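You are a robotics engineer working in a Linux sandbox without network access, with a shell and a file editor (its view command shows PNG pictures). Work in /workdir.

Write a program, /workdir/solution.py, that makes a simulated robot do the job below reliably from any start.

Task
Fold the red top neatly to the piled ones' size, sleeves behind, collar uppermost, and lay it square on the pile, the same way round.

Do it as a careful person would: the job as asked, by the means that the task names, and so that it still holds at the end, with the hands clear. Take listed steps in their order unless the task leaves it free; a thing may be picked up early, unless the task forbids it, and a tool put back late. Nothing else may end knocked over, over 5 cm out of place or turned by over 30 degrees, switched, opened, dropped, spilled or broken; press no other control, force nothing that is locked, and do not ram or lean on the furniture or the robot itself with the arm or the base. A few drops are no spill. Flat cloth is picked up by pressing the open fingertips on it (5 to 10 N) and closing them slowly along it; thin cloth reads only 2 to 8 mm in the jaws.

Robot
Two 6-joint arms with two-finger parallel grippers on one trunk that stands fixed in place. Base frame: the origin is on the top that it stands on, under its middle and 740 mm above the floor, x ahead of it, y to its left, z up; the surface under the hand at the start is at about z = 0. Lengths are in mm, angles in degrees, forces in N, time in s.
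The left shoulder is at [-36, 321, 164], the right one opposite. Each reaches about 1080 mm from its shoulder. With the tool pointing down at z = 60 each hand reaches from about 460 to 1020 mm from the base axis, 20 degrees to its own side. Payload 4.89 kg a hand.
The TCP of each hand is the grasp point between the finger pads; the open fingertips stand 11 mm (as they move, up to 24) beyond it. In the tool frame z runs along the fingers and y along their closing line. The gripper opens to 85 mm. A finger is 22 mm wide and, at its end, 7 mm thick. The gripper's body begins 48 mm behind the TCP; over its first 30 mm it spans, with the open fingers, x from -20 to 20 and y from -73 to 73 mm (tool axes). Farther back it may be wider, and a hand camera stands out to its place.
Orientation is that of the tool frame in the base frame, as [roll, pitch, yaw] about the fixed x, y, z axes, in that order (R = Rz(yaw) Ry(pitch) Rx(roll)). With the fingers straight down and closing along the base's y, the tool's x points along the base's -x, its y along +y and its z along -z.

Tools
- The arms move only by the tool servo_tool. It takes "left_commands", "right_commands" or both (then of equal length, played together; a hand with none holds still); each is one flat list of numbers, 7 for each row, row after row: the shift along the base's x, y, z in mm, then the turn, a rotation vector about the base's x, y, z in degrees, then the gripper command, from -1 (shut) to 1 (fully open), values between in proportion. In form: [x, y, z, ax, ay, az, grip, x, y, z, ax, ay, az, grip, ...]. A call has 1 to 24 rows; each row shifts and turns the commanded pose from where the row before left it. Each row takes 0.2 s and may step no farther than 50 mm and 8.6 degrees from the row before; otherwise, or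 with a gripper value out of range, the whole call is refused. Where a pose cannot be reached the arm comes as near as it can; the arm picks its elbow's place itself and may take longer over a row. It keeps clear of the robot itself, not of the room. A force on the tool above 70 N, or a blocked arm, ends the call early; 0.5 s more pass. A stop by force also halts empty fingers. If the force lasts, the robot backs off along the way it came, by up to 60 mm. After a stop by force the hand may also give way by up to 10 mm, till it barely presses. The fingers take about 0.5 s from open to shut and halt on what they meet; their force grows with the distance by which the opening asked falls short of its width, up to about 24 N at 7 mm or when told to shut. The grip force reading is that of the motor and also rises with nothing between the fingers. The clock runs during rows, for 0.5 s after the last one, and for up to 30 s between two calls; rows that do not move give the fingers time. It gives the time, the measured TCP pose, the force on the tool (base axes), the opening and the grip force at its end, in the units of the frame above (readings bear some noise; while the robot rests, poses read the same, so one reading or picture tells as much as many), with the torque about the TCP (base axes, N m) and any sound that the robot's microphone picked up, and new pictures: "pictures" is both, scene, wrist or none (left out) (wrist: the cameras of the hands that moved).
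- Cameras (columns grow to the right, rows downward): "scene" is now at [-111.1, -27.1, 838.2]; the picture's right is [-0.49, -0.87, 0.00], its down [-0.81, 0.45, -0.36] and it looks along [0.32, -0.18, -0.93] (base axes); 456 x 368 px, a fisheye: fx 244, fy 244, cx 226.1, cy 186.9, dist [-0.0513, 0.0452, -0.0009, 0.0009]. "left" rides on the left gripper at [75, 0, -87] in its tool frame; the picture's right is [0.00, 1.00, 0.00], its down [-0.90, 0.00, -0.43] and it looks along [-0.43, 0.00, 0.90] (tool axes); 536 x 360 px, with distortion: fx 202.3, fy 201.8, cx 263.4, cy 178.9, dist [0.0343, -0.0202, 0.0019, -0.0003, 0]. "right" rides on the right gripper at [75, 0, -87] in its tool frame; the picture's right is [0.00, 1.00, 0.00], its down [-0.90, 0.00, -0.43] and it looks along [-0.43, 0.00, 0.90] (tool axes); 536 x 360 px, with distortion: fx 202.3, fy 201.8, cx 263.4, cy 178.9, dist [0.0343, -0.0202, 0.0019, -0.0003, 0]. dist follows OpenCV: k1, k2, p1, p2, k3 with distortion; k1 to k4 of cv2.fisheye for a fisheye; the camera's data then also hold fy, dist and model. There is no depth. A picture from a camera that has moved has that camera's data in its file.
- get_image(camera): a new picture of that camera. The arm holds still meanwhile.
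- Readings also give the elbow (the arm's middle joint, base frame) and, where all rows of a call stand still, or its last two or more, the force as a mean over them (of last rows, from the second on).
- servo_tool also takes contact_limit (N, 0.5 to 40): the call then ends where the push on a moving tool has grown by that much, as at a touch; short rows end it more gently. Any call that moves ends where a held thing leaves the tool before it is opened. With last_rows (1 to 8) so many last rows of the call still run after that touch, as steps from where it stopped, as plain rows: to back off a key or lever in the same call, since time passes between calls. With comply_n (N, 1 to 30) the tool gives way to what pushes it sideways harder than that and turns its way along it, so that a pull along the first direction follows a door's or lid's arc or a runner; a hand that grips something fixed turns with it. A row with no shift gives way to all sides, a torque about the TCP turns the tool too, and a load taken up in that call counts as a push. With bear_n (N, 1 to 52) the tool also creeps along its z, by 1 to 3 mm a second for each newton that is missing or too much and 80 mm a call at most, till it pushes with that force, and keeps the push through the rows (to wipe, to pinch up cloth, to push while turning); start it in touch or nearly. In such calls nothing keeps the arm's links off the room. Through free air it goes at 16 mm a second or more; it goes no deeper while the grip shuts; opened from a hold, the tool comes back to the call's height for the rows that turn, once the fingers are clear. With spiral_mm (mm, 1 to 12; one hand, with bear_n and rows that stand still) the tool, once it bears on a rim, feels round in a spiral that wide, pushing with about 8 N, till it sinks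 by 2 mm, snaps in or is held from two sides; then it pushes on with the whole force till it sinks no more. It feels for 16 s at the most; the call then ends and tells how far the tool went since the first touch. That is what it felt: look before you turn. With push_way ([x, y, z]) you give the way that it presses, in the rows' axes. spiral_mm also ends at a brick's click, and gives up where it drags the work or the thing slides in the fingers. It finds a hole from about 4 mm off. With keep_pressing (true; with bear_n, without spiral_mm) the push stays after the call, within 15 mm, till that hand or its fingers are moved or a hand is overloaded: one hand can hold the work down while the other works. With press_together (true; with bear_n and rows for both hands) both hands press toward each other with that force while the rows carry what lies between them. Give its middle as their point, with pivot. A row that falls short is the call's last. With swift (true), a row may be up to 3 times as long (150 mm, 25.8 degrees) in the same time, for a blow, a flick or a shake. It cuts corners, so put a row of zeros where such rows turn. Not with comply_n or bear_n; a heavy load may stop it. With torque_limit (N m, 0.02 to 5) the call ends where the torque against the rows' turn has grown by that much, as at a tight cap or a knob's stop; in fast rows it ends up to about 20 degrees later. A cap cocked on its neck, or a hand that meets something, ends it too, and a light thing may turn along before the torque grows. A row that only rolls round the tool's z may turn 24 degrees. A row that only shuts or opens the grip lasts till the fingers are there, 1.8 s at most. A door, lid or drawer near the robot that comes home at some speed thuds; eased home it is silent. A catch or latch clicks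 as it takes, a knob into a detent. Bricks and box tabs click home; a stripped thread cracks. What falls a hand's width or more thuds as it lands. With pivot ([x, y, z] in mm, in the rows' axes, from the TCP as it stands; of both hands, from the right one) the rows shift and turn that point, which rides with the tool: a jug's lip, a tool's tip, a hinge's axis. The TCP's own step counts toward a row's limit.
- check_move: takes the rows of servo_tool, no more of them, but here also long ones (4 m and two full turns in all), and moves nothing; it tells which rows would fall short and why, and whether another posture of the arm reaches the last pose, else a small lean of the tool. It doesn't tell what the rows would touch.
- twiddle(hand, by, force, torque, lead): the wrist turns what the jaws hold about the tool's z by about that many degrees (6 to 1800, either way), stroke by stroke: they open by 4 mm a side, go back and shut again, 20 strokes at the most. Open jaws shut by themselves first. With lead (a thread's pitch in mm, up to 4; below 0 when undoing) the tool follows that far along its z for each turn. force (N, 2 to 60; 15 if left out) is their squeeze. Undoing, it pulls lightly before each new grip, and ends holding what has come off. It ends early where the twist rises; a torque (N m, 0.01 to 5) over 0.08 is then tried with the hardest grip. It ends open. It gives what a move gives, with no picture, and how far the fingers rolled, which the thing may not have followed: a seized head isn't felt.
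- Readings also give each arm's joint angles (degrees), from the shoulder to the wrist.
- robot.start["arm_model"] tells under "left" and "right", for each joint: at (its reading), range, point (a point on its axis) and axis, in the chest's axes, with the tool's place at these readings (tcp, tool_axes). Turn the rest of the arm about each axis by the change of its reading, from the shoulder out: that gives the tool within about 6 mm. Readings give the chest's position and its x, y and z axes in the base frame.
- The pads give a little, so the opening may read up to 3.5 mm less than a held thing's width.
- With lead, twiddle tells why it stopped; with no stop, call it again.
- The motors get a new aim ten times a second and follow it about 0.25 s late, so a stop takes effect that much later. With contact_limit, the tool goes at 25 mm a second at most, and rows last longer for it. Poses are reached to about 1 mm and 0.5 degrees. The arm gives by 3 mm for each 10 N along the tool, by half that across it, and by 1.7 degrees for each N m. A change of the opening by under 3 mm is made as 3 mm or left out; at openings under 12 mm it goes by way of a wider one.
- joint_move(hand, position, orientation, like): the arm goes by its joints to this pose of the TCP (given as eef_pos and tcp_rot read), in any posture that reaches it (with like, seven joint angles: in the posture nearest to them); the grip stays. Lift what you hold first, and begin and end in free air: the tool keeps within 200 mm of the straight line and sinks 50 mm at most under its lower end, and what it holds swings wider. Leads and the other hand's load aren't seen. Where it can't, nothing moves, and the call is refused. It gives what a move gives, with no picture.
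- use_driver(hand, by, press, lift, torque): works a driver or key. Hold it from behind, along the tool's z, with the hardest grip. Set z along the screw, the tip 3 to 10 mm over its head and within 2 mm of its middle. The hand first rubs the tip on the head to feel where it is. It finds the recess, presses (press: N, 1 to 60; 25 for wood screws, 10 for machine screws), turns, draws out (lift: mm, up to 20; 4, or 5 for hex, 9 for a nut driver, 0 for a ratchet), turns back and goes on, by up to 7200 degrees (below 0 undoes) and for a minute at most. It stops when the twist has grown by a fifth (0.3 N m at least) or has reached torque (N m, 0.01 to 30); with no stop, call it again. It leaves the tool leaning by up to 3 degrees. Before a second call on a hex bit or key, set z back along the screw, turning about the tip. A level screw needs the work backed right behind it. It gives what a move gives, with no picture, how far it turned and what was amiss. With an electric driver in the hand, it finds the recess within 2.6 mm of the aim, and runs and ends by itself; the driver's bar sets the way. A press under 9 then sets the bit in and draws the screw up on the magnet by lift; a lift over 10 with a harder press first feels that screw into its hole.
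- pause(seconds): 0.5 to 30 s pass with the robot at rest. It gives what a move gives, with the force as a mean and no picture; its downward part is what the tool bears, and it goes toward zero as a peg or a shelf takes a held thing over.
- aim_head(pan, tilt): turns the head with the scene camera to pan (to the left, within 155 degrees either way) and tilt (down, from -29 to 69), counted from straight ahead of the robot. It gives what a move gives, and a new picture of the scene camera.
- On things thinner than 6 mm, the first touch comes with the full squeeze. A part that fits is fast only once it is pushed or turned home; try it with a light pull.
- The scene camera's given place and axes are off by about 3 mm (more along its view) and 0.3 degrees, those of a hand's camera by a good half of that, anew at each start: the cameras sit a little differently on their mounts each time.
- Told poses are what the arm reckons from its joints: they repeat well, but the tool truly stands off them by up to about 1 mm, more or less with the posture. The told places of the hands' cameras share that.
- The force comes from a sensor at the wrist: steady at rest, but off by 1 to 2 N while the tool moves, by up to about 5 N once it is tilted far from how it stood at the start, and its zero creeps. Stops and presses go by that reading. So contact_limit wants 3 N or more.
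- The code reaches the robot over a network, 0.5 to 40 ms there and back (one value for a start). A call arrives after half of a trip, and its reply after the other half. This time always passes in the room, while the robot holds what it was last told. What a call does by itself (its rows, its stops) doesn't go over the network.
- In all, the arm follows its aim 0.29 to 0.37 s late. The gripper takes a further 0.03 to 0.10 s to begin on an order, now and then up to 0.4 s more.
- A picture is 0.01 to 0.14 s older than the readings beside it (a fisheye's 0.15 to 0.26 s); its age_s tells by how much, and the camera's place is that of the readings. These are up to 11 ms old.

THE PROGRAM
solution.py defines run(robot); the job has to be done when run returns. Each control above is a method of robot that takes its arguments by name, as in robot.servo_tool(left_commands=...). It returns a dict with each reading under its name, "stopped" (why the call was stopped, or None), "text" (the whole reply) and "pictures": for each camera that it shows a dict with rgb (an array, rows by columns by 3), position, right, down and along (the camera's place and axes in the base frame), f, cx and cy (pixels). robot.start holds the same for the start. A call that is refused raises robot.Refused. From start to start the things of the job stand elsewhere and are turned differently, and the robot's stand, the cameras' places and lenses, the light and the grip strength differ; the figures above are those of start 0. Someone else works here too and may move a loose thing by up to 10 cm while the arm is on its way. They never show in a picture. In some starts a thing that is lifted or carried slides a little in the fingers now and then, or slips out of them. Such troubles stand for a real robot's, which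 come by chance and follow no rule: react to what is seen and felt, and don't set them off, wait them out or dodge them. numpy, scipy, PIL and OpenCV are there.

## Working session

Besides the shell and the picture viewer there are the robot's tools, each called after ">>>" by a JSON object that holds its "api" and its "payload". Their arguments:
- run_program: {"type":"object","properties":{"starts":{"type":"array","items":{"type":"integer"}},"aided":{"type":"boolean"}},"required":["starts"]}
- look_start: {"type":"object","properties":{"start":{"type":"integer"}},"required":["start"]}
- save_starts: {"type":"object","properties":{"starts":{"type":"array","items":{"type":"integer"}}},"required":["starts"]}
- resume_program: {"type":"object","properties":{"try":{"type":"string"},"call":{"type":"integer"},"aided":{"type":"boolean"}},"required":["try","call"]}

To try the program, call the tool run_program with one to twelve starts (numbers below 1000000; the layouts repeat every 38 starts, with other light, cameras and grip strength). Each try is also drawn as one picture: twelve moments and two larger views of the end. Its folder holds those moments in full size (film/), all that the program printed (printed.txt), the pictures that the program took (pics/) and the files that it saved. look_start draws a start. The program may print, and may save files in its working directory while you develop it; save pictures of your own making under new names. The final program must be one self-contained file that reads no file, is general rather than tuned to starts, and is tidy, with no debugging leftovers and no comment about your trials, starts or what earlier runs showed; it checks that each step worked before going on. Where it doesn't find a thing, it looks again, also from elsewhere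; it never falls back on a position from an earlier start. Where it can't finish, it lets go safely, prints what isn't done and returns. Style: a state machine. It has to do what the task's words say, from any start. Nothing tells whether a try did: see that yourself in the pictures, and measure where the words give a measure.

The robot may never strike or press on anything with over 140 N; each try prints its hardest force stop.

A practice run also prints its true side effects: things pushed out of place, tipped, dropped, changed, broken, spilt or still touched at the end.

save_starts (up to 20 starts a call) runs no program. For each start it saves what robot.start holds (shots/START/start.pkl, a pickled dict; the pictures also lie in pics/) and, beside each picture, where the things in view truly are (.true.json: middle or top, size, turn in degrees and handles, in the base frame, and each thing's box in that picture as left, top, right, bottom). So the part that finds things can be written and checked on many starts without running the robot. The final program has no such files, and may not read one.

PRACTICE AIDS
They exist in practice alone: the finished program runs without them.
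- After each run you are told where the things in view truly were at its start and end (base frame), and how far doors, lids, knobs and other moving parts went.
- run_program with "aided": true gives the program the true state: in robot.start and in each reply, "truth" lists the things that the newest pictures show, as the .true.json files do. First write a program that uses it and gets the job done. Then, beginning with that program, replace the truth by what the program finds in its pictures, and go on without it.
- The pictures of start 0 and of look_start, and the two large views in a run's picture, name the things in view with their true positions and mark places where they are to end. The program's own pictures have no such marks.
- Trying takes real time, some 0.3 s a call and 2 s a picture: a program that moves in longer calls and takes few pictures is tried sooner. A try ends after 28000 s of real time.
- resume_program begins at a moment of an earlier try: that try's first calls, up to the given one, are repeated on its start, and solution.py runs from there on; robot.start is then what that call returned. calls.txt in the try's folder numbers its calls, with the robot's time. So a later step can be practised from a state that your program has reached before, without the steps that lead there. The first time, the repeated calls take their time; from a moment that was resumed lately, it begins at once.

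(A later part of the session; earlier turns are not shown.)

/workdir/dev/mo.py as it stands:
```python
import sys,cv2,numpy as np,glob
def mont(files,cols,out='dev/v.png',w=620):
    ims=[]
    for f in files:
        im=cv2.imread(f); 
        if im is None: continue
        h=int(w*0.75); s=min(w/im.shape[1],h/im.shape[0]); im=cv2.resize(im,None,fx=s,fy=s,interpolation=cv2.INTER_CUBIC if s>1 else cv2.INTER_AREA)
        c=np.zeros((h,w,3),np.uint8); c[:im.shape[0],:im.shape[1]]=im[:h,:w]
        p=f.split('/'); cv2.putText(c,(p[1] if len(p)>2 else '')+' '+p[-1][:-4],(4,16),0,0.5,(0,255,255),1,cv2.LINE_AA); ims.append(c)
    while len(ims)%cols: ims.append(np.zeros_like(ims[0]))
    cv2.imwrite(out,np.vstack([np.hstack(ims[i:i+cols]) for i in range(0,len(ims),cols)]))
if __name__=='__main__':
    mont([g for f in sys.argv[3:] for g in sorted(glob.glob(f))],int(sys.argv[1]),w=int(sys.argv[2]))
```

```bash
cd /workdir; cat dev/exp.py; cat dev/mock.py dev/mock_more.py dev/ed.py dev/build.py dev/lg.py dev/off.py dev/pl.py
```

```text
def go(job, state):
    note('STATE', state.__name__); keep(job, state); return state()

def sleeves(self, end=(80, -25)):
    arms, body = self.arms, self.body
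    for side in (-1, 1):
        start = self.cuff_grip(side)
        options = []
        for hand, high in itertools.product(HANDS, (90, 190)):
            across = np.sqrt((SLEEVE_REACH[1] - FOLDED_WIDTH / 2) ** 2 - high ** 2) - FOLDED_WIDTH / 2 - 12
            steps = ((body.local(start.point)[0] - 50, 125, 130, 15, 60), (320, 30, 215, 70, 60),
                     (205, 74 - across, high / 2 + 130, 115, 50), (SLEEVE_REACH[0] - 5, -across, high, 125, 35),
                     (85, -across / 2, high / 2 + 25, 150, 40), (*end, 20, 165, 40))
            ways = [Way(at(body.place(along, side * off), height), start.yaw - side * turn, speed=speed, rows=0)
                    for along, off, height, turn, speed in steps]
            ways[3].rows = 1
            plan = plan_tracks(self.room, refine({hand: [start, *ways]}), arms.resting_links(OTHER[hand]), (0, 180))
            options.append((plan.cost + high / 3, hand, plan))
        _, hand, plan = min(options, key=lambda option: option[0])
        arms.pinch({hand: plan.ways[hand][0]})
        arms.follow(plan)
        arms.release([hand], 50)

def strip(self, name='strip'):
    sheet = self.close_view(self.body, (20, 420), (-130, 130), 330, 1.5); mask = sheet.red(); snap(name, sheet)
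    alongs = np.arange(0, 421, 20.0)
    sides = np.array([border_run(sheet, mask, self.body.moved(turn=90 * side), -side * alongs, 200) for side in (1, -1)])
    note('sides', sides)
    acr = np.arange(-100, 101, 10.0)
    tops = 300 + border_run(sheet, mask, self.body.moved(300), acr, 160)
    hems = 100 - border_run(sheet, mask, self.body.moved(100, turn=180), -acr, 160)
    note('tops', tops); note('hems', hems)
    return sheet, mask, alongs, sides, acr, tops, hems

def pair(frame, points, heights, yaw, **k):
    first = LEFT if toward(frame.heading) @ toward(80) < 0 else RIGHT
    return {hand: Way(at(frame.place(*p), h), yaw, **k) for hand, p, h in zip((first, OTHER[first]), points, heights)}

def part(plan, first, last):
    return replace(plan, ways={h: w[first:last] for h, w in plan.ways.items()})

def fold_side(self, side, along, edge, bite=22, half=96, over=12, end=(85, -20)):
    arms, body = self.arms, self.body
    low = LEFT if body.axes[0] @ toward(80) < 0 else RIGHT; top = OTHER[low]
    start = self.cuff_grip(side)
    def way(along, across, height, yaw, **k): return Way(at(body.place(along, side * across), height), yaw, **{'speed': 48, 'rows': 0, **k})
    flap = edge - bite - half
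    inward = -side * body.axes[1]
    grip = way(along, edge - bite + 18, 0.5, body.heading, lean=LEVEL, width=36)
    shut = way(along, edge - bite, 0.5, body.heading)
    down = way(along - 10, half - flap - over, 12, body.heading, liked=30 * inward)
    corner = [grip, shut.raised(8), shut.raised(14), way(along - 8, half - 0.2 * flap, flap + 25, body.heading), replace(down, rows=1),
              replace(down, width=22, rows=1), replace(down, width=22, point=down.point + at(25 * inward, 32), lean=ANY),
              replace(down, width=22, point=down.point + at(40 * inward, 110), lean=ANY, liked=None)]
    rest = arms.rest(low).point
    corner += [Way(corner[-1].point + f * (rest - corner[-1].point), body.heading, ANY, 22, 48, 0) for f in (0.45, 0.6, 0.7)]
    options = []
    for high in (90, 190):
        across = np.sqrt((SLEEVE_REACH[1] - half) ** 2 - high ** 2) - half - 12
        steps = ((body.local(start.point)[0] - 50, 135, 130, 15, 60), (320, 50, 215, 70, 60),
                 (225, 74 - across, high / 2 + 130, 110, 50), (SLEEVE_REACH[0] + 15, -across, high, 120, 30),
                 (SLEEVE_REACH[0] + 15, -across, high, 120, 30), (SLEEVE_REACH[0] + 15, 5 - across, high, 120, 30), (SLEEVE_REACH[0] + 10, 10 - across, high, 120, 48),
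                 (SLEEVE_REACH[0] - 5, 15 - across, high, 125, 90),
                 (105, -across / 2, high / 2 + 25, 150, 40), (*end, 20, 165, 40))
        cuff = [start] + [way(a, off, height, start.yaw - side * turn, speed=speed) for a, off, height, turn, speed in steps]
        tracks = {top: cuff, low: [replace(c, speed=w.speed) for c, w in zip(corner, cuff)]}
        for k in (4, 5): cuff[k].rows = 1
        plan = arms.plan(tracks, (0, 180))
        options.append((plan.cost + high / 3, plan))
        note('side', side, high, plan.cost, plan.gap)
    plan = min(options, key=lambda option: option[0])[1]
    arms.pinch({h: w[0] for h, w in plan.ways.items()}, {low: shut.point, top: start.point})
    k = next(i for i, w in enumerate(plan.ways[low]) if i and w.width > 0)
    arms.follow(part(plan, 0, k), 'scene')
    snap('pull', Sheet(arms, 'scene', body, (-60, 560), (-260, 260), 2, 3))
    arms.holding.discard(low)
    arms.follow(part(plan, k - 1, None))
    arms.release([top], 50)

def half_fold(self, acr, tops, hems, half=66, bite=24, beyond=0, mid=0, drag=85):
    arms, body = self.arms, self.body.moved(across=mid)
    top = {h: np.interp(mid + self.side * SIDE[h] * half, acr, tops) for h in HANDS}
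    hem = np.median(hems) + drag
    start = np.mean(list(top.values())) - bite
    grips, shut = edge_grips(body, top, self.side * half, bite, 40)
    end = hem - beyond + (tops.max() - start) - 4
    far = start + drag - 8
    moves = sweep(body, self.side * (half + 2), ((start + 10, 14, 20), (far, 16, 30)))
    moves[-1] = {hand: replace(way, rows=1) for hand, way in moves[-1].items()}
    moves += [abreast(body, far + t * (end - far), self.side * (half + 2), z, speed=35, rows=0, liked=-p * body.axes[0] if p else None)
             for t, z, p in ((.08, 50, 0), (.3, 125, 0), (.55, 145, 0), (.85, 80, 0), (1, 24, 20))]
    plan = arms.plan({h: [grips[h], *[m[h] for m in moves]] for h in HANDS}, (0, 180))
    note('half', plan.cost, plan.gap, [w[-1].lean for w in plan.ways.values()])
    arms.pinch({h: w[0] for h, w in plan.ways.items()}, shut)
    arms.follow(plan)
    brush_off(arms, dict.fromkeys(HANDS, -body.axes[0]), 22, 28, 3)

def carry(self, sheet, half=62, bite=40, width=60):
    arms, pile = self.arms, self.room.pile
    mask = sheet.red()
    pack, long, wide = fit_rectangle(sheet, mask, self.body.heading)
    across = self.side * half
    edge = {h: border_run(sheet, mask, pack, np.array([SIDE[h] * across]), 160)[0] for h in HANDS}; note('pack', pack, long, wide, 'edge', edge)
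    grips, shut = edge_grips(pack, edge, across, bite, width)
    a = np.mean(list(edge.values())) - bite
    hang = 160
    across = self.side * (half + 2)
    goal = pile.frame.moved(turn=180)
    end = 97 - bite + 6
    moves = sweep(pack, across, ((a - 5, 60, 30), (a - 50, hang - 10, 35), (a - 40, hang + 85, 40)))
    moves += [abreast(goal, -135, across, pile.height + hang + 35, speed=40), abreast(goal, -135, across, pile.height + hang - 15, speed=25, rows=3)]
    moves += sweep(goal, across, ((-65, hang - 25, 22), (0, hang - 58, 22), (end - 25, 58, 22)), pile.height)
    moves += [abreast(goal, end, across, pile.height + 16, speed=22, rows=0, liked=40 * goal.axes[0])]
    tracks = paired(grips, moves)
    plan = arms.plan({h: [grips[h], *tracks[h]] for h in HANDS}, (0, 180))
    note('carry', plan.cost, plan.gap, [w[-1].lean for w in plan.ways.values()])
    arms.pinch({h: w[0] for h, w in plan.ways.items()}, shut)
    arms.follow(staged(arms, plan), 'both')
    brush_off(arms, dict.fromkeys(HANDS, goal.axes[0]), 32, 40, 12)

def edge_grips(frame, edges, across, bite, width):
    """closing along the frame at an edge that lies ahead"""
    grips = {h: abreast(frame, edges[h] - bite + width / 2, across, 0.5, lean=LEVEL, width=width)[h] for h in HANDS}
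    return grips, {h: abreast(frame, edges[h] - bite, across, 0.5)[h].point for h in HANDS}

def brush_off(arms, out, width=22, run=42, rise=3):
    arms.holding.clear()
    arms.run({h: [replace(arms.here[h], point=arms.here[h].point + at(d * out[h], z), width=width, speed=18) for d, z in ((1, 0), (2, 0), (run, rise))] for h in HANDS})
    arms.release(HANDS, width)

def hem_up(self, sheet, mask, bite=(27, 25), width=46, short=4):
    arms, body = self.arms, self.body
    corner = {}
    for h in HANDS:
        s = self.side * SIDE[h]
        edge = np.median(border_run(sheet, mask, body.moved(turn=90 * s), -s * np.arange(35, 70, 5.0), 200))
        hem = 100 - np.median(border_run(sheet, mask, body.moved(100, turn=180), -s * (edge - np.arange(14, 40, 4.0)), 160))
        corner[h] = np.array([hem + bite[0], s * (edge - bite[1])])
    top = 300 + border_run(sheet, mask, body.moved(300), np.arange(-70, 71, 4.0), 160).max()
    note('corners', corner, 'top', top)
    end = top - short - bite[0] + 6
    def track(h, twist):
        s = self.side * SIDE[h]; a, c = corner[h]
        inward = body.heading - s * twist
        shut = body.place(a, c)
        ways = [Way(at(shut - width / 2 * toward(inward), 0.5), inward + 90, LEVEL, width)]
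        for t, z, f in ((.08, 50, 0.05), (.3, 130, .3), (.55, 165, .55), (.85, 90, .9), (1, 20, 1)):
            ways.append(Way(at(body.place(a + t * (end - a), c + 2 * s), z), inward + 90 + 2 * s * twist * f, LEVEL if t == 1 else FREE, speed=35, rows=0))
        return ways, at(shut, 0.5), toward(body.heading + s * twist)
    T = (0, 25, 50, 75, 90)
    rated = []
    for tw in sorted(itertools.product(T, T), key=lambda t: t[0] ** 2 + t[1] ** 2):
        pen = (tw[0] ** 2 + tw[1] ** 2) / 300
        if rated and pen > min(rated)[0]: break
        p = plan_tracks(self.room, {h: track(h, t)[0][:1] for h, t in zip(HANDS, tw)}, flips=(0, 180))
        rated.append((p.cost + pen, tw))
    note('twists', [(round(c), t) for c, t in sorted(rated)[:4]])
    plans = []
    for c, tw in sorted(rated)[:3]:
        plan = arms.plan({h: track(h, t)[0] for h, t in zip(HANDS, tw)}, (0, 180))
        note('hem up', tw, plan.cost, plan.gap, [w[-1].lean for w in plan.ways.values()])
        plans.append((plan.cost + (tw[0] ** 2 + tw[1] ** 2) / 300, tw, plan))
        if plan.gap > 4: break
    _, tw, plan = min(plans, key=lambda o: o[0])
    tr = {h: track(h, t) for h, t in zip(HANDS, tw)}
    arms.pinch({h: w[0] for h, w in plan.ways.items()}, {h: tr[h][1] for h in HANDS})
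    arms.follow(plan, 'both')
    brush_off(arms, {h: tr[h][2] for h in HANDS})

def flip(self, sheet, half=66, bite=34):
    arms, pile = self.arms, self.room.pile
    mask = sheet.red()
    pack, long, wide = fit_rectangle(sheet, mask, self.body.heading)
    across = self.side * half
    edge = {h: border_run(sheet, mask, pack, np.array([SIDE[h] * across]), 160)[0] for h in HANDS}; note('pack', pack, long, wide, 'edge', edge)
    grips, shut = edge_grips(pack, edge, across, bite, 50)
    a = np.mean(list(edge.values())) - bite
    hang = a + long / 2 + 5
    moves = sweep(pack, self.side * (half + 2), ((a - 15, 60, 30), (a - 90, hang + 10, 40), (a - 130, hang + 75, 50)))
    across = -self.side * (half + 2)
    moves += [abreast(pile.frame, -92, across, pile.height + hang + 40, speed=45), abreast(pile.frame, -92, across, pile.height + hang + 25, rows=3)]
    end = -100 + hang - 10
    moves += sweep(pile.frame, across, ((-88, hang - 5, 20), (-55, hang - 24, 25), (end - 40, 72, 25)), pile.height)
    moves += [abreast(pile.frame, end, across, pile.height + 14, speed=22, rows=0, liked=20 * pile.frame.axes[0])]
    tracks = paired(grips, moves)
    plan = arms.plan({h: [grips[h], *tracks[h]] for h in HANDS}, (0, 180))
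    note('carry', plan.cost, plan.gap, [w[-1].lean for w in plan.ways.values()], 'hang', hang)
    arms.pinch({h: w[0] for h, w in plan.ways.items()}, shut)
    arms.follow(staged(arms, plan), 'both')
    brush_off(arms, dict.fromkeys(HANDS, pile.frame.axes[0]), 26)

def experiment(job):
    load(job, '018_start3/job*lay_on_pile.pkl')
    sheet, mask, alongs, sides, acr, tops, hems = strip(job)
    half_fold(job, acr, tops, hems)
    sheet = shots(job, 'package', job.body.moved(190), 20); keep(job, job.lay_on_pile)
    carry(job, sheet)
    go(job, job.verify)
"""dry run without the simulator: perfect arm, start picture, faked perception"""
import sys,os,pickle,time,json
os.makedirs('/tmp/mock',exist_ok=True); os.chdir('/tmp/mock'); open('log.txt','w')
exec(open('/workdir/solution.py').read())
class Mock:
    def __init__(s,n):
        s.start=pickle.load(open(f'/workdir/shots/{n}/start.pkl','rb')); s.r=dict(s.start); s.t=0; s.c=time.process_time()
    def servo_tool(s,**k):
        r=dict(s.r); r['text']=''; r['stopped']=None
        if 'contact_limit' in k: k={q:(v[:7*7] if 'comm' in q else v) for q,v in k.items()}; r['stopped']='touch'
        for h in HANDS:
            if h+'_commands' in k:
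                rows=np.reshape(k[h+'_commands'],(-1,7)); p=np.array(r[h+'_eef_pos']); R=Rotation.from_euler('xyz',r[h+'_tcp_rot'],degrees=True); m=3 if k.get('swift') else 1
                assert len(rows)<=24 and length(rows[:,:3]).max()<=50*m and length(rows[:,3:6]).max()<=8.6*m and abs(rows[:,6]).max()<=1,rows
                assert h not in JOB.arms.holding or rows[:,6].max()<-.99,'opens'
                for w in rows: p=p+w[:3]; R=Rotation.from_rotvec(w[3:6],degrees=True)*R
                r[h+'_eef_pos']=p; r[h+'_tcp_rot']=R.as_euler('xyz',degrees=True); r[h+'_width']=max((rows[-1,6]+1)*42.5,2.5)
        d=np.array(r['left_eef_pos'])-r['right_eef_pos']; f=max(length(d)-800,0)*.04*d/length(d); r['left_wrist_force']=-f; r['right_wrist_force']=f
        s.t+=.2*len(rows)+.5+time.process_time()-s.c; s.c=time.process_time(); r['time_s']=s.t; s.r=r; return r
    def aim_head(s,**k): return s.r
    def get_image(s,**k): return s.r
exec(open('/workdir/dev/mock_more.py').read())
for n in map(int,sys.argv[1:]):
    VARIANT=0; N=n; FLIPS=[1]; note('=====',n); _T['t']=0; LIMIT=1e9; JOB=Job(_Proxy(Mock(n))); c=time.process_time(); JOB.run(); note('cpu',time.process_time()-c)

def _truth(name):
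    return [t for t in json.load(open(f'/workdir/shots/{N}/pics/000_scene.true.json'))['things'] if name in t['name']]
def state():
    import inspect
    return [f.function for f in inspect.stack(0)]
def find_pile(sheet, near):
    t=_truth('blue')
    if not t: t=[dict(centre=[560,-300],yaw=118)]
    return Pile(Frame(np.array(t[0]['centre'][:2]), t[0]['yaw']+90), 195,195,PILE_HEIGHT), 1
_blue=Sheet.blue
_red=Sheet.red
def red(s):
    st=state()
    if 'take_heap' in st: return _red(s)
    if 'cuff_grip' in st or 'lay_on_pile' in st:
        l=JOB.body.local(s.xy)
        if 'lay_on_pile' in st: return (abs(l[...,1])<98)&(l[...,0]>0)&(l[...,0]<405)
        return (abs(l[...,1])<165)&(l[...,0]>0)&(l[...,0]<400)|(abs(abs(l[...,1])-130)<30)&(l[...,0]>300)&(l[...,0]<490)
    if 'verify' in st: return JOB.room.pile.distance(s.xy)<0
    return np.ones(s.seen.shape,bool)
Sheet.red=red
_tip=find_tip
def find_tip(sh,m,away):
    if 'hand_over' not in state(): return _tip(sh,m,away)
    f=JOB.chosen['trail '+JOB.holder]; a=90 if JOB.passes==0 else 0
    return f.place(a+25),f.heading,f.place(a)
def find_hem(sh,m): return (JOB.lane() if 'read_face' in state() else JOB.hem_place()),283,0
def find_neck(sh,m,start): return JOB.lane().moved(415),0
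def front_shows(sh,m,n): return FLIPS.pop() if FLIPS else -1
_spindle=find_spindle
def find_spindle(sh):
    p=_spindle(sh)
    if 'clear_shoulder' in state():
        a=p-ARM_BASE[:2]; p=ARM_BASE[:2]+a*231/length(a)
    return p
def snap(*a): pass
def servo_fix(f):
    def g(s,**k):
        r=f(s,**k)
        if 'clear_shoulder' in state() and r['right_width']<3: r['right_width']=10
        return r
    return g
Mock.servo_tool=servo_fix(Mock.servo_tool)
def find_hanging_body(*a): return 40,290,260
Job.watch_pile=lambda s:None
def sub(s,a,b):
    assert s.count(a)>=1,a
    return s.replace(a,b)
def between(s,a,b,new):
    i=s.index(a); j=s.index(b,i); return s[:i]+new+s[j:]
class F:
    def __init__(s,p): s.p='/workdir/'+p; s.t=open(s.p).read()
    def sub(s,a,b): s.t=sub(s.t,a,b); return s
    def between(s,a,b,n): s.t=between(s.t,a,b,n); return s
    def __enter__(s): return s
    def __exit__(s,e,*a):
        if e is None: open(s.p,'w').write(s.t)
import sys,re,glob
parts=sorted(glob.glob('/workdir/src/[a-y]_*.py')); s=''.join(open(f).read() for f in parts)
if len(sys.argv)>1 and sys.argv[1]=='final': s=''.join(l for l in s.splitlines(True) if not l.rstrip().endswith('#D'))
else: s+=open('/workdir/src/z_dev.py').read()
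compile(s,'solution.py','exec'); open('/workdir/solution.py','w').write(s); print(len(s.splitlines()),'lines')
import sys,re,glob
run=sys.argv[1]; pat=sys.argv[2]; before=int(sys.argv[3]) if len(sys.argv)>3 else 0; lim=int(sys.argv[4]) if len(sys.argv)>4 else 99
for d in sorted(glob.glob(f'/workdir/runs/{run}_start*'),key=lambda d:int(d.split('start')[1])):
    L=[l.rstrip() for l in open(d+'/log.txt') if not l.startswith('      T')]; out=[]; n=0
    for i,l in enumerate(L):
        if re.search(pat,l) and n<lim:
            n+=1; out+= [j for j in range(max(i-before,0),i+1) if j not in out]
    if out:
        ls=[re.sub(r' +',' ',re.sub(r'(\d)\.([ \]])',r'\1\2',re.sub(r' r=\d+','',L[j])))[:200] for j in out]
        print(d.split('start')[1]+':',(' | ' if not before else '\n   ').join(ls))
"""offline perception on saved pictures"""
import sys,os,glob,json
NOTE=[1]
def note(*a):
    if NOTE[0]: print(*[('%.1f'%x if isinstance(x,(float,np.floating)) else x) for x in a],end=' ')
for f in 'a_base b_arms c_see'.split(): exec(open(f'/workdir/src/{f}.py').read())
np.set_printoptions(precision=0,suppress=True,linewidth=200)
def cam(f):
    c=json.load(open(f[:-4]+'.json')); c=c.get('camera',c) if isinstance(c.get('camera'),dict) else c
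    c={k:(np.array(v) if isinstance(v,list) else v) for k,v in c.items()}; c['rgb']=cv2.imread(f)[:,:,::-1].copy(); c.setdefault('f',c.get('fx')); return c
class FA:
    def __init__(s,f):
        s.c=cam(f); s.room=Room(edges=[Edge(toward(45),390),Edge(toward(-45),790)])
    def look(s,n): return s.c
    def links(s,h): return {}
def saved(f):
    d=np.load(f); sh=Sheet.__new__(Sheet); sh.frame=Frame(d['frame'][:2],float(d['frame'][2])); sh.along,sh.across=d['along'],d['across']; sh.step=float(sh.along[1]-sh.along[0])
    sh.xy=sh.frame.place(sh.along[:,None],sh.across); sh.seen=d['seen']; sh.on_table=d['on_table']; sh.rgb=d['rgb'].astype(np.float32); sh.tint=d['tint'].astype(np.float32)
    sh.in_front=(sh.xy[...,0]>-60)&(abs(sh.xy[...,1])<520); sh.truth=json.loads(str(d['truth'])); return sh
"""places for all layouts, drawn"""
import sys,os,pickle,json,time
os.makedirs('/tmp/mock',exist_ok=True); os.chdir('/tmp/mock')
exec(open('/workdir/solution.py').read())
class Rb: pass
def setup(n):
    rb=Rb(); rb.start=pickle.load(open(f'/workdir/shots/{n}/start.pkl','rb'))
    th={t['name']:t for t in json.load(open(f'/workdir/shots/{n}/pics/000_scene.true.json'))['things']}
    J=Job(rb); J.arms.pictures=rb.start['pictures']; J.room.edges=find_edges(overview(J.arms))
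    b=th['folded blue thermal top']; J.room.pile=Pile(Frame(np.array(b['centre'][:2]),b['yaw']+90),195,195,50)
    J.places=Places(J.room); J.side=-1 if n in (0,21) else 1
    return J,th
def draw(J,th,n,extra=()):
    k=0.26; im=np.full((290,270,3),255,np.uint8)
    P=lambda p:(int((560-p[1])*k),int((900-p[0])*k))
    def poly(f,a,c,col):
        q=np.array([P(f.place(x,y)) for x,y in ((a[0],c[0]),(a[1],c[0]),(a[1],c[1]),(a[0],c[1]))]); cv2.polylines(im,[q],True,col,1); cv2.line(im,tuple(q[0]),tuple(q[3]),col,2)
    for e in J.room.edges:
        t=np.array([-e.normal[1],e.normal[0]]); cv2.line(im,P(e.normal*e.offset+2000*t),P(e.normal*e.offset-2000*t),(0,0,0),1+2*e.walled)
    for c,r in (((60,420),85),((60,-420),85),((45,0),45),((-45,0),45)): cv2.circle(im,P(c),int(r*k),(99,99,99),-1)
    poly(J.room.pile.frame,(100,-100),(-100,100),(255,0,0))
    for f,a,c,col in extra: poly(f,a,c,col)
    cv2.putText(im,str(n),(3,14),0,.5,(0,0,0)); return im
if __name__=='__main__':
    ims=[]
    for n in map(int,sys.argv[1:]):
        J,th=setup(n); ims.append(draw(J,th,n,[(J.lane(),(0,490),(-150,150),(0,0,255))]))
    while len(ims)%6: ims.append(ims[0]*0)
    cv2.imwrite('/workdir/dev/v.png',np.vstack([np.hstack(ims[i:i+6]) for i in range(0,len(ims),6)]))
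```

```bash
cd /workdir; cut -c1-210 runs/027_start3/log.txt | head -60; python3 dev/lg.py 015 'STATE (hand_over|stretch|take_heap)|front' | sed 's/STATE //g' | cut -c1-250
```

```text
#1 servo1 t=111.0 r=11 [450. 470. 354.] w21.4 f[-1. -0. -1.] [208.  74. 243.] w85.0 f[-0.  0. -0.]
      T [ 98. 167.  10.] [166. 202.   5.] [241. -35.  20.] [319.   4.  22.] neck [293. -84.   2.] 0.4
sides [[  0.  87.  92.  93.  95.  95.  93.  95.  99. 107. 111. 110. 108. 102. 101. 100.  96.  94.  96.  92.  75.   0.]
 [  0. 100. 106. 104. 107. 105. 103. 101. 101. 100.  97.  92.  88.  85.  80.  78.  77.  77.  83.  85.  15.   0.]]
tops [300. 300. 300. 408. 413. 402. 401. 399. 399. 401. 402. 404. 408. 415. 415. 410. 407. 402. 396. 382. 300.]
hems [ 20.   7.  11.  11.  14.  16.  17.  17.  17.  17.  19.  19.  19.  17.  17.  11.   6.   7.   8.  32. 100.]
half 5.5 16.3 [([4., 6.]), ([0., 0.])]
#2 servo9 t=114.3 r=21 [360. -42.  47.] w39.8 f[-0.  0. -0.] [ 252. -120.   48.] w40.2 f[0. 0. 0.]
      T [ 98. 167.  10.] [166. 202.   5.] [241. -35.  20.] [319.   4.  22.] neck [293. -84.   2.] 0.4
#3 servo5 t=120.9 r=83 [350. -25.  26.] w2.3 f[-0. -1.  4.] [ 242. -102.   27.] w2.7 f[-1. -1.  6.]
      T [ 98. 167.  10.] [166. 202.   5.] [243. -37.  18.] [320.   3.  19.] neck [292. -80.   2.] 0.4
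#4 servo17 t=125.0 r=119 [218. 189.  50.] w2.3 f[-0. -1. -1.] [102. 113.  48.] w2.7 f[ 0.  0. -0.]
      T [133. 119.   8.] [204. 153.   4.] [180.  56.  17.] [235. 138.  14.] neck [151. 143.  33.] 0.2
#5 servo4 t=126.5 r=131 [203. 212.  53.] w22.2 f[-1. -0. -2.] [ 87. 137.  50.] w21.8 f[-0. -0.  0.]
      T [133. 118.   8.] [204. 153.   5.] [181.  54.  19.] [235. 134.  16.] neck [154. 138.  30.] 0.2
#6 servo4 t=128.0 r=139 [203. 213. 123.] w22.2 f[-1. -1. -1.] [ 89. 134. 122.] w21.8 f[-1.  1. -0.]
      T [133. 118.   9.] [204. 153.   5.] [181.  54.  19.] [235. 134.  16.] neck [154. 138.  30.] 0.2
#7 servo8 t=130.5 r=146 [451. 470. 354.] w22.2 f[-1. -1. -1.] [193.  99. 230.] w85.0 f[-0. -0. -0.]
      T [133. 118.   9.] [204. 153.   5.] [181.  54.  19.] [235. 134.  16.] neck [154. 138.  30.] 0.2
pack Frame(origin=([191., 103.]), heading=(-56.497502533613094)) 194.5 192.9 edge {'left': (99.0), 'right': (92.0)}
carry 11.5 14.6 [([26.,  6.]), ([30.,  0.])]
#8 servo9 t=134.1 r=155 [293.  63.  44.] w60.5 f[-0. -1. -0.] [186.  -0.  42.] w60.1 f[ 0. -0.  0.]
      T [133. 118.   9.] [204. 153.   5.] [181.  54.  16.] [234. 134.  15.] neck [154. 138.  30.] 0.2
#9 servo5 t=137.1 r=214 [280.  86.  34.] w9.8 f[ 0. -4. 24.] [172.  26.  32.] w8.2 f[ 3. -4. 22.]
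      T [132. 123.   8.] [204. 157.   5.] [176.  66.  11.] [233. 138.  17.] neck [158. 139.  28.] 0.2
#10 servo22 t=142.1 r=296 [ 316. -211.  220.] w8.6 f[-0. -3. -1.] [ 353. -339.  220.] w7.4 f[-1.  3. -1.]
      T [ 323. -303.    2.] [ 328. -255.   18.] [ 326. -309.  147.] [ 301. -243.  129.] neck [ 297. -298.   92.] 0.1
#11 servo12 t=145.2 r=350 [ 516. -160.   89.] w8.6 f[-1. -3. -0.] [ 552. -286.   89.] w7.4 f[-1.  2. -0.]
      T [ 343. -301.   36.] [ 349. -245.   49.] [ 486. -271.   71.] [ 443. -204.   68.] neck [ 418. -273.   76.] 0.2
#12 servo5 t=146.9 r=368 [ 555. -149.  107.] w31.6 f[-1. -1. -3.] [ 591. -276.  108.] w31.6 f[ 0.  0. -0.]
      T [ 344. -301.   34.] [ 349. -245.   48.] [ 485. -272.   72.] [ 441. -205.   68.] neck [ 417. -272.   72.] 0.2
#13 servo4 t=148.5 r=372 [ 552. -150.  176.] w31.6 f[-0. -1. -2.] [ 588. -276.  177.] w31.6 f[ 0. -0. -1.]
      T [ 344. -301.   34.] [ 349. -245.   48.] [ 485. -272.   72.] [ 441. -205.   68.] neck [ 417. -272.   72.] 0.2
STATE verify
#14 servo6 t=151.0 r=379 [450. 469. 352.] w31.6 f[-1. -1. -0.] [ 463. -240.  267.] w85.0 f[ 0. -0. -1.]
      T [ 344. -301.   34.] [ 349. -245.   48.] [ 485. -272.   72.] [ 441. -205.   68.] neck [ 417. -272.   72.] 0.2
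FINAL [8. 2.] 2.8 214.7 202.3
#15 servo2 t=152.4 r=381 [450. 469. 352.] w31.6 f[-1. -0. -1.] [ 452. -470.  339.] w85.0 f[ 0.  1. -0.]
      T [ 344. -301.   34.] [ 349. -245.   48.] [ 485. -272.   72.] [ 441. -205.   68.] neck [ 417. -272.   72.] 0.2
1: take_heap | hand_over | hand_over | take_heap | take_heap | take_heap | take_heap | take_heap | take_heap
2: take_heap | hand_over | hand_over | stretch | front 31.8 misfit 4.5 TRUE 1.0
3: take_heap | hand_over | hand_over | stretch | front 0.4 misfit 6.5 TRUE 1.0
8: take_heap | hand_over | hand_over | stretch | hand_over | stretch | front -2.6 misfit 4.6 TRUE 1.0
10: take_heap | hand_over | take_heap | hand_over | hand_over | take_heap | take_heap | take_heap | take_heap | take_heap
13: take_heap | hand_over | take_heap | hand_over | hand_over | stretch | take_heap | hand_over | hand_over | stretch | take_heap | hand_over | hand_over
14: take_heap | take_heap | take_heap | take_heap | take_heap | take_heap | take_heap
16: take_heap | hand_over | hand_over | stretch | take_heap | hand_over | hand_over | stretch | take_heap | hand_over | hand_over
21: take_heap | hand_over | hand_over | stretch | front -46.4 misfit 3.3 TRUE -1.0 | take_heap | hand_over | hand_over | stretch | front -2.9 misfit 4.2 TRUE 1.0 | take_heap | hand_over
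26: take_heap | hand_over | take_heap | hand_over | hand_over | stretch | take_heap | take_heap | hand_over | hand_over | stretch | take_heap | take_heap | hand_over
29: take_heap | hand_over | hand_over | take_heap | take_heap | take_heap | take_heap | take_heap | take_heap
36: take_heap | hand_over | hand_over | stretch | hand_over | stretch | front 20.2 misfit 1.7 TRUE 1.0 | take_heap | hand_over | hand_over | take_heap | hand_over | hand_over | take_heap | take_heap | take_heap
```

```bash
cd /workdir; ls runs/027_start3/*.png; python3 dev/mo.py 3 1500 'runs/027_start3/s0*.png'
```

```text
runs/027_start3/film.png
runs/027_start3/s01_strip.png
runs/027_start3/s02_package.png
runs/027_start3/s03_final.png
```

View /workdir/dev/v.png

```text
read_image /workdir/dev/v.png failed: ret.returncode=1, ret.stderr=b'convert: the picture is 4500x1125 pixels; each side may be at most 4096\n'
```

```bash
cd /workdir; cat dev/mo.py; python3 dev/mo.py 3 500 'runs/027_start3/s0*.png'
```

```text
import sys,cv2,numpy as np,glob
def mont(files,cols,out='dev/v.png',w=620):
    ims=[]
    for f in files:
        im=cv2.imread(f); 
        if im is None: continue
        h=int(w*0.75); s=min(w/im.shape[1],h/im.shape[0]); im=cv2.resize(im,None,fx=s,fy=s,interpolation=cv2.INTER_CUBIC if s>1 else cv2.INTER_AREA)
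        c=np.zeros((h,w,3),np.uint8); c[:im.shape[0],:im.shape[1]]=im[:h,:w]
        p=f.split('/'); cv2.putText(c,(p[1] if len(p)>2 else '')+' '+p[-1][:-4],(4,16),0,0.5,(0,255,255),1,cv2.LINE_AA); ims.append(c)
    while len(ims)%cols: ims.append(np.zeros_like(ims[0]))
    cv2.imwrite(out,np.vstack([np.hstack(ims[i:i+cols]) for i in range(0,len(ims),cols)]))
if __name__=='__main__':
    mont([g for f in sys.argv[3:] for g in sorted(glob.glob(f))],int(sys.argv[1]),w=int(sys.argv[2]))
```

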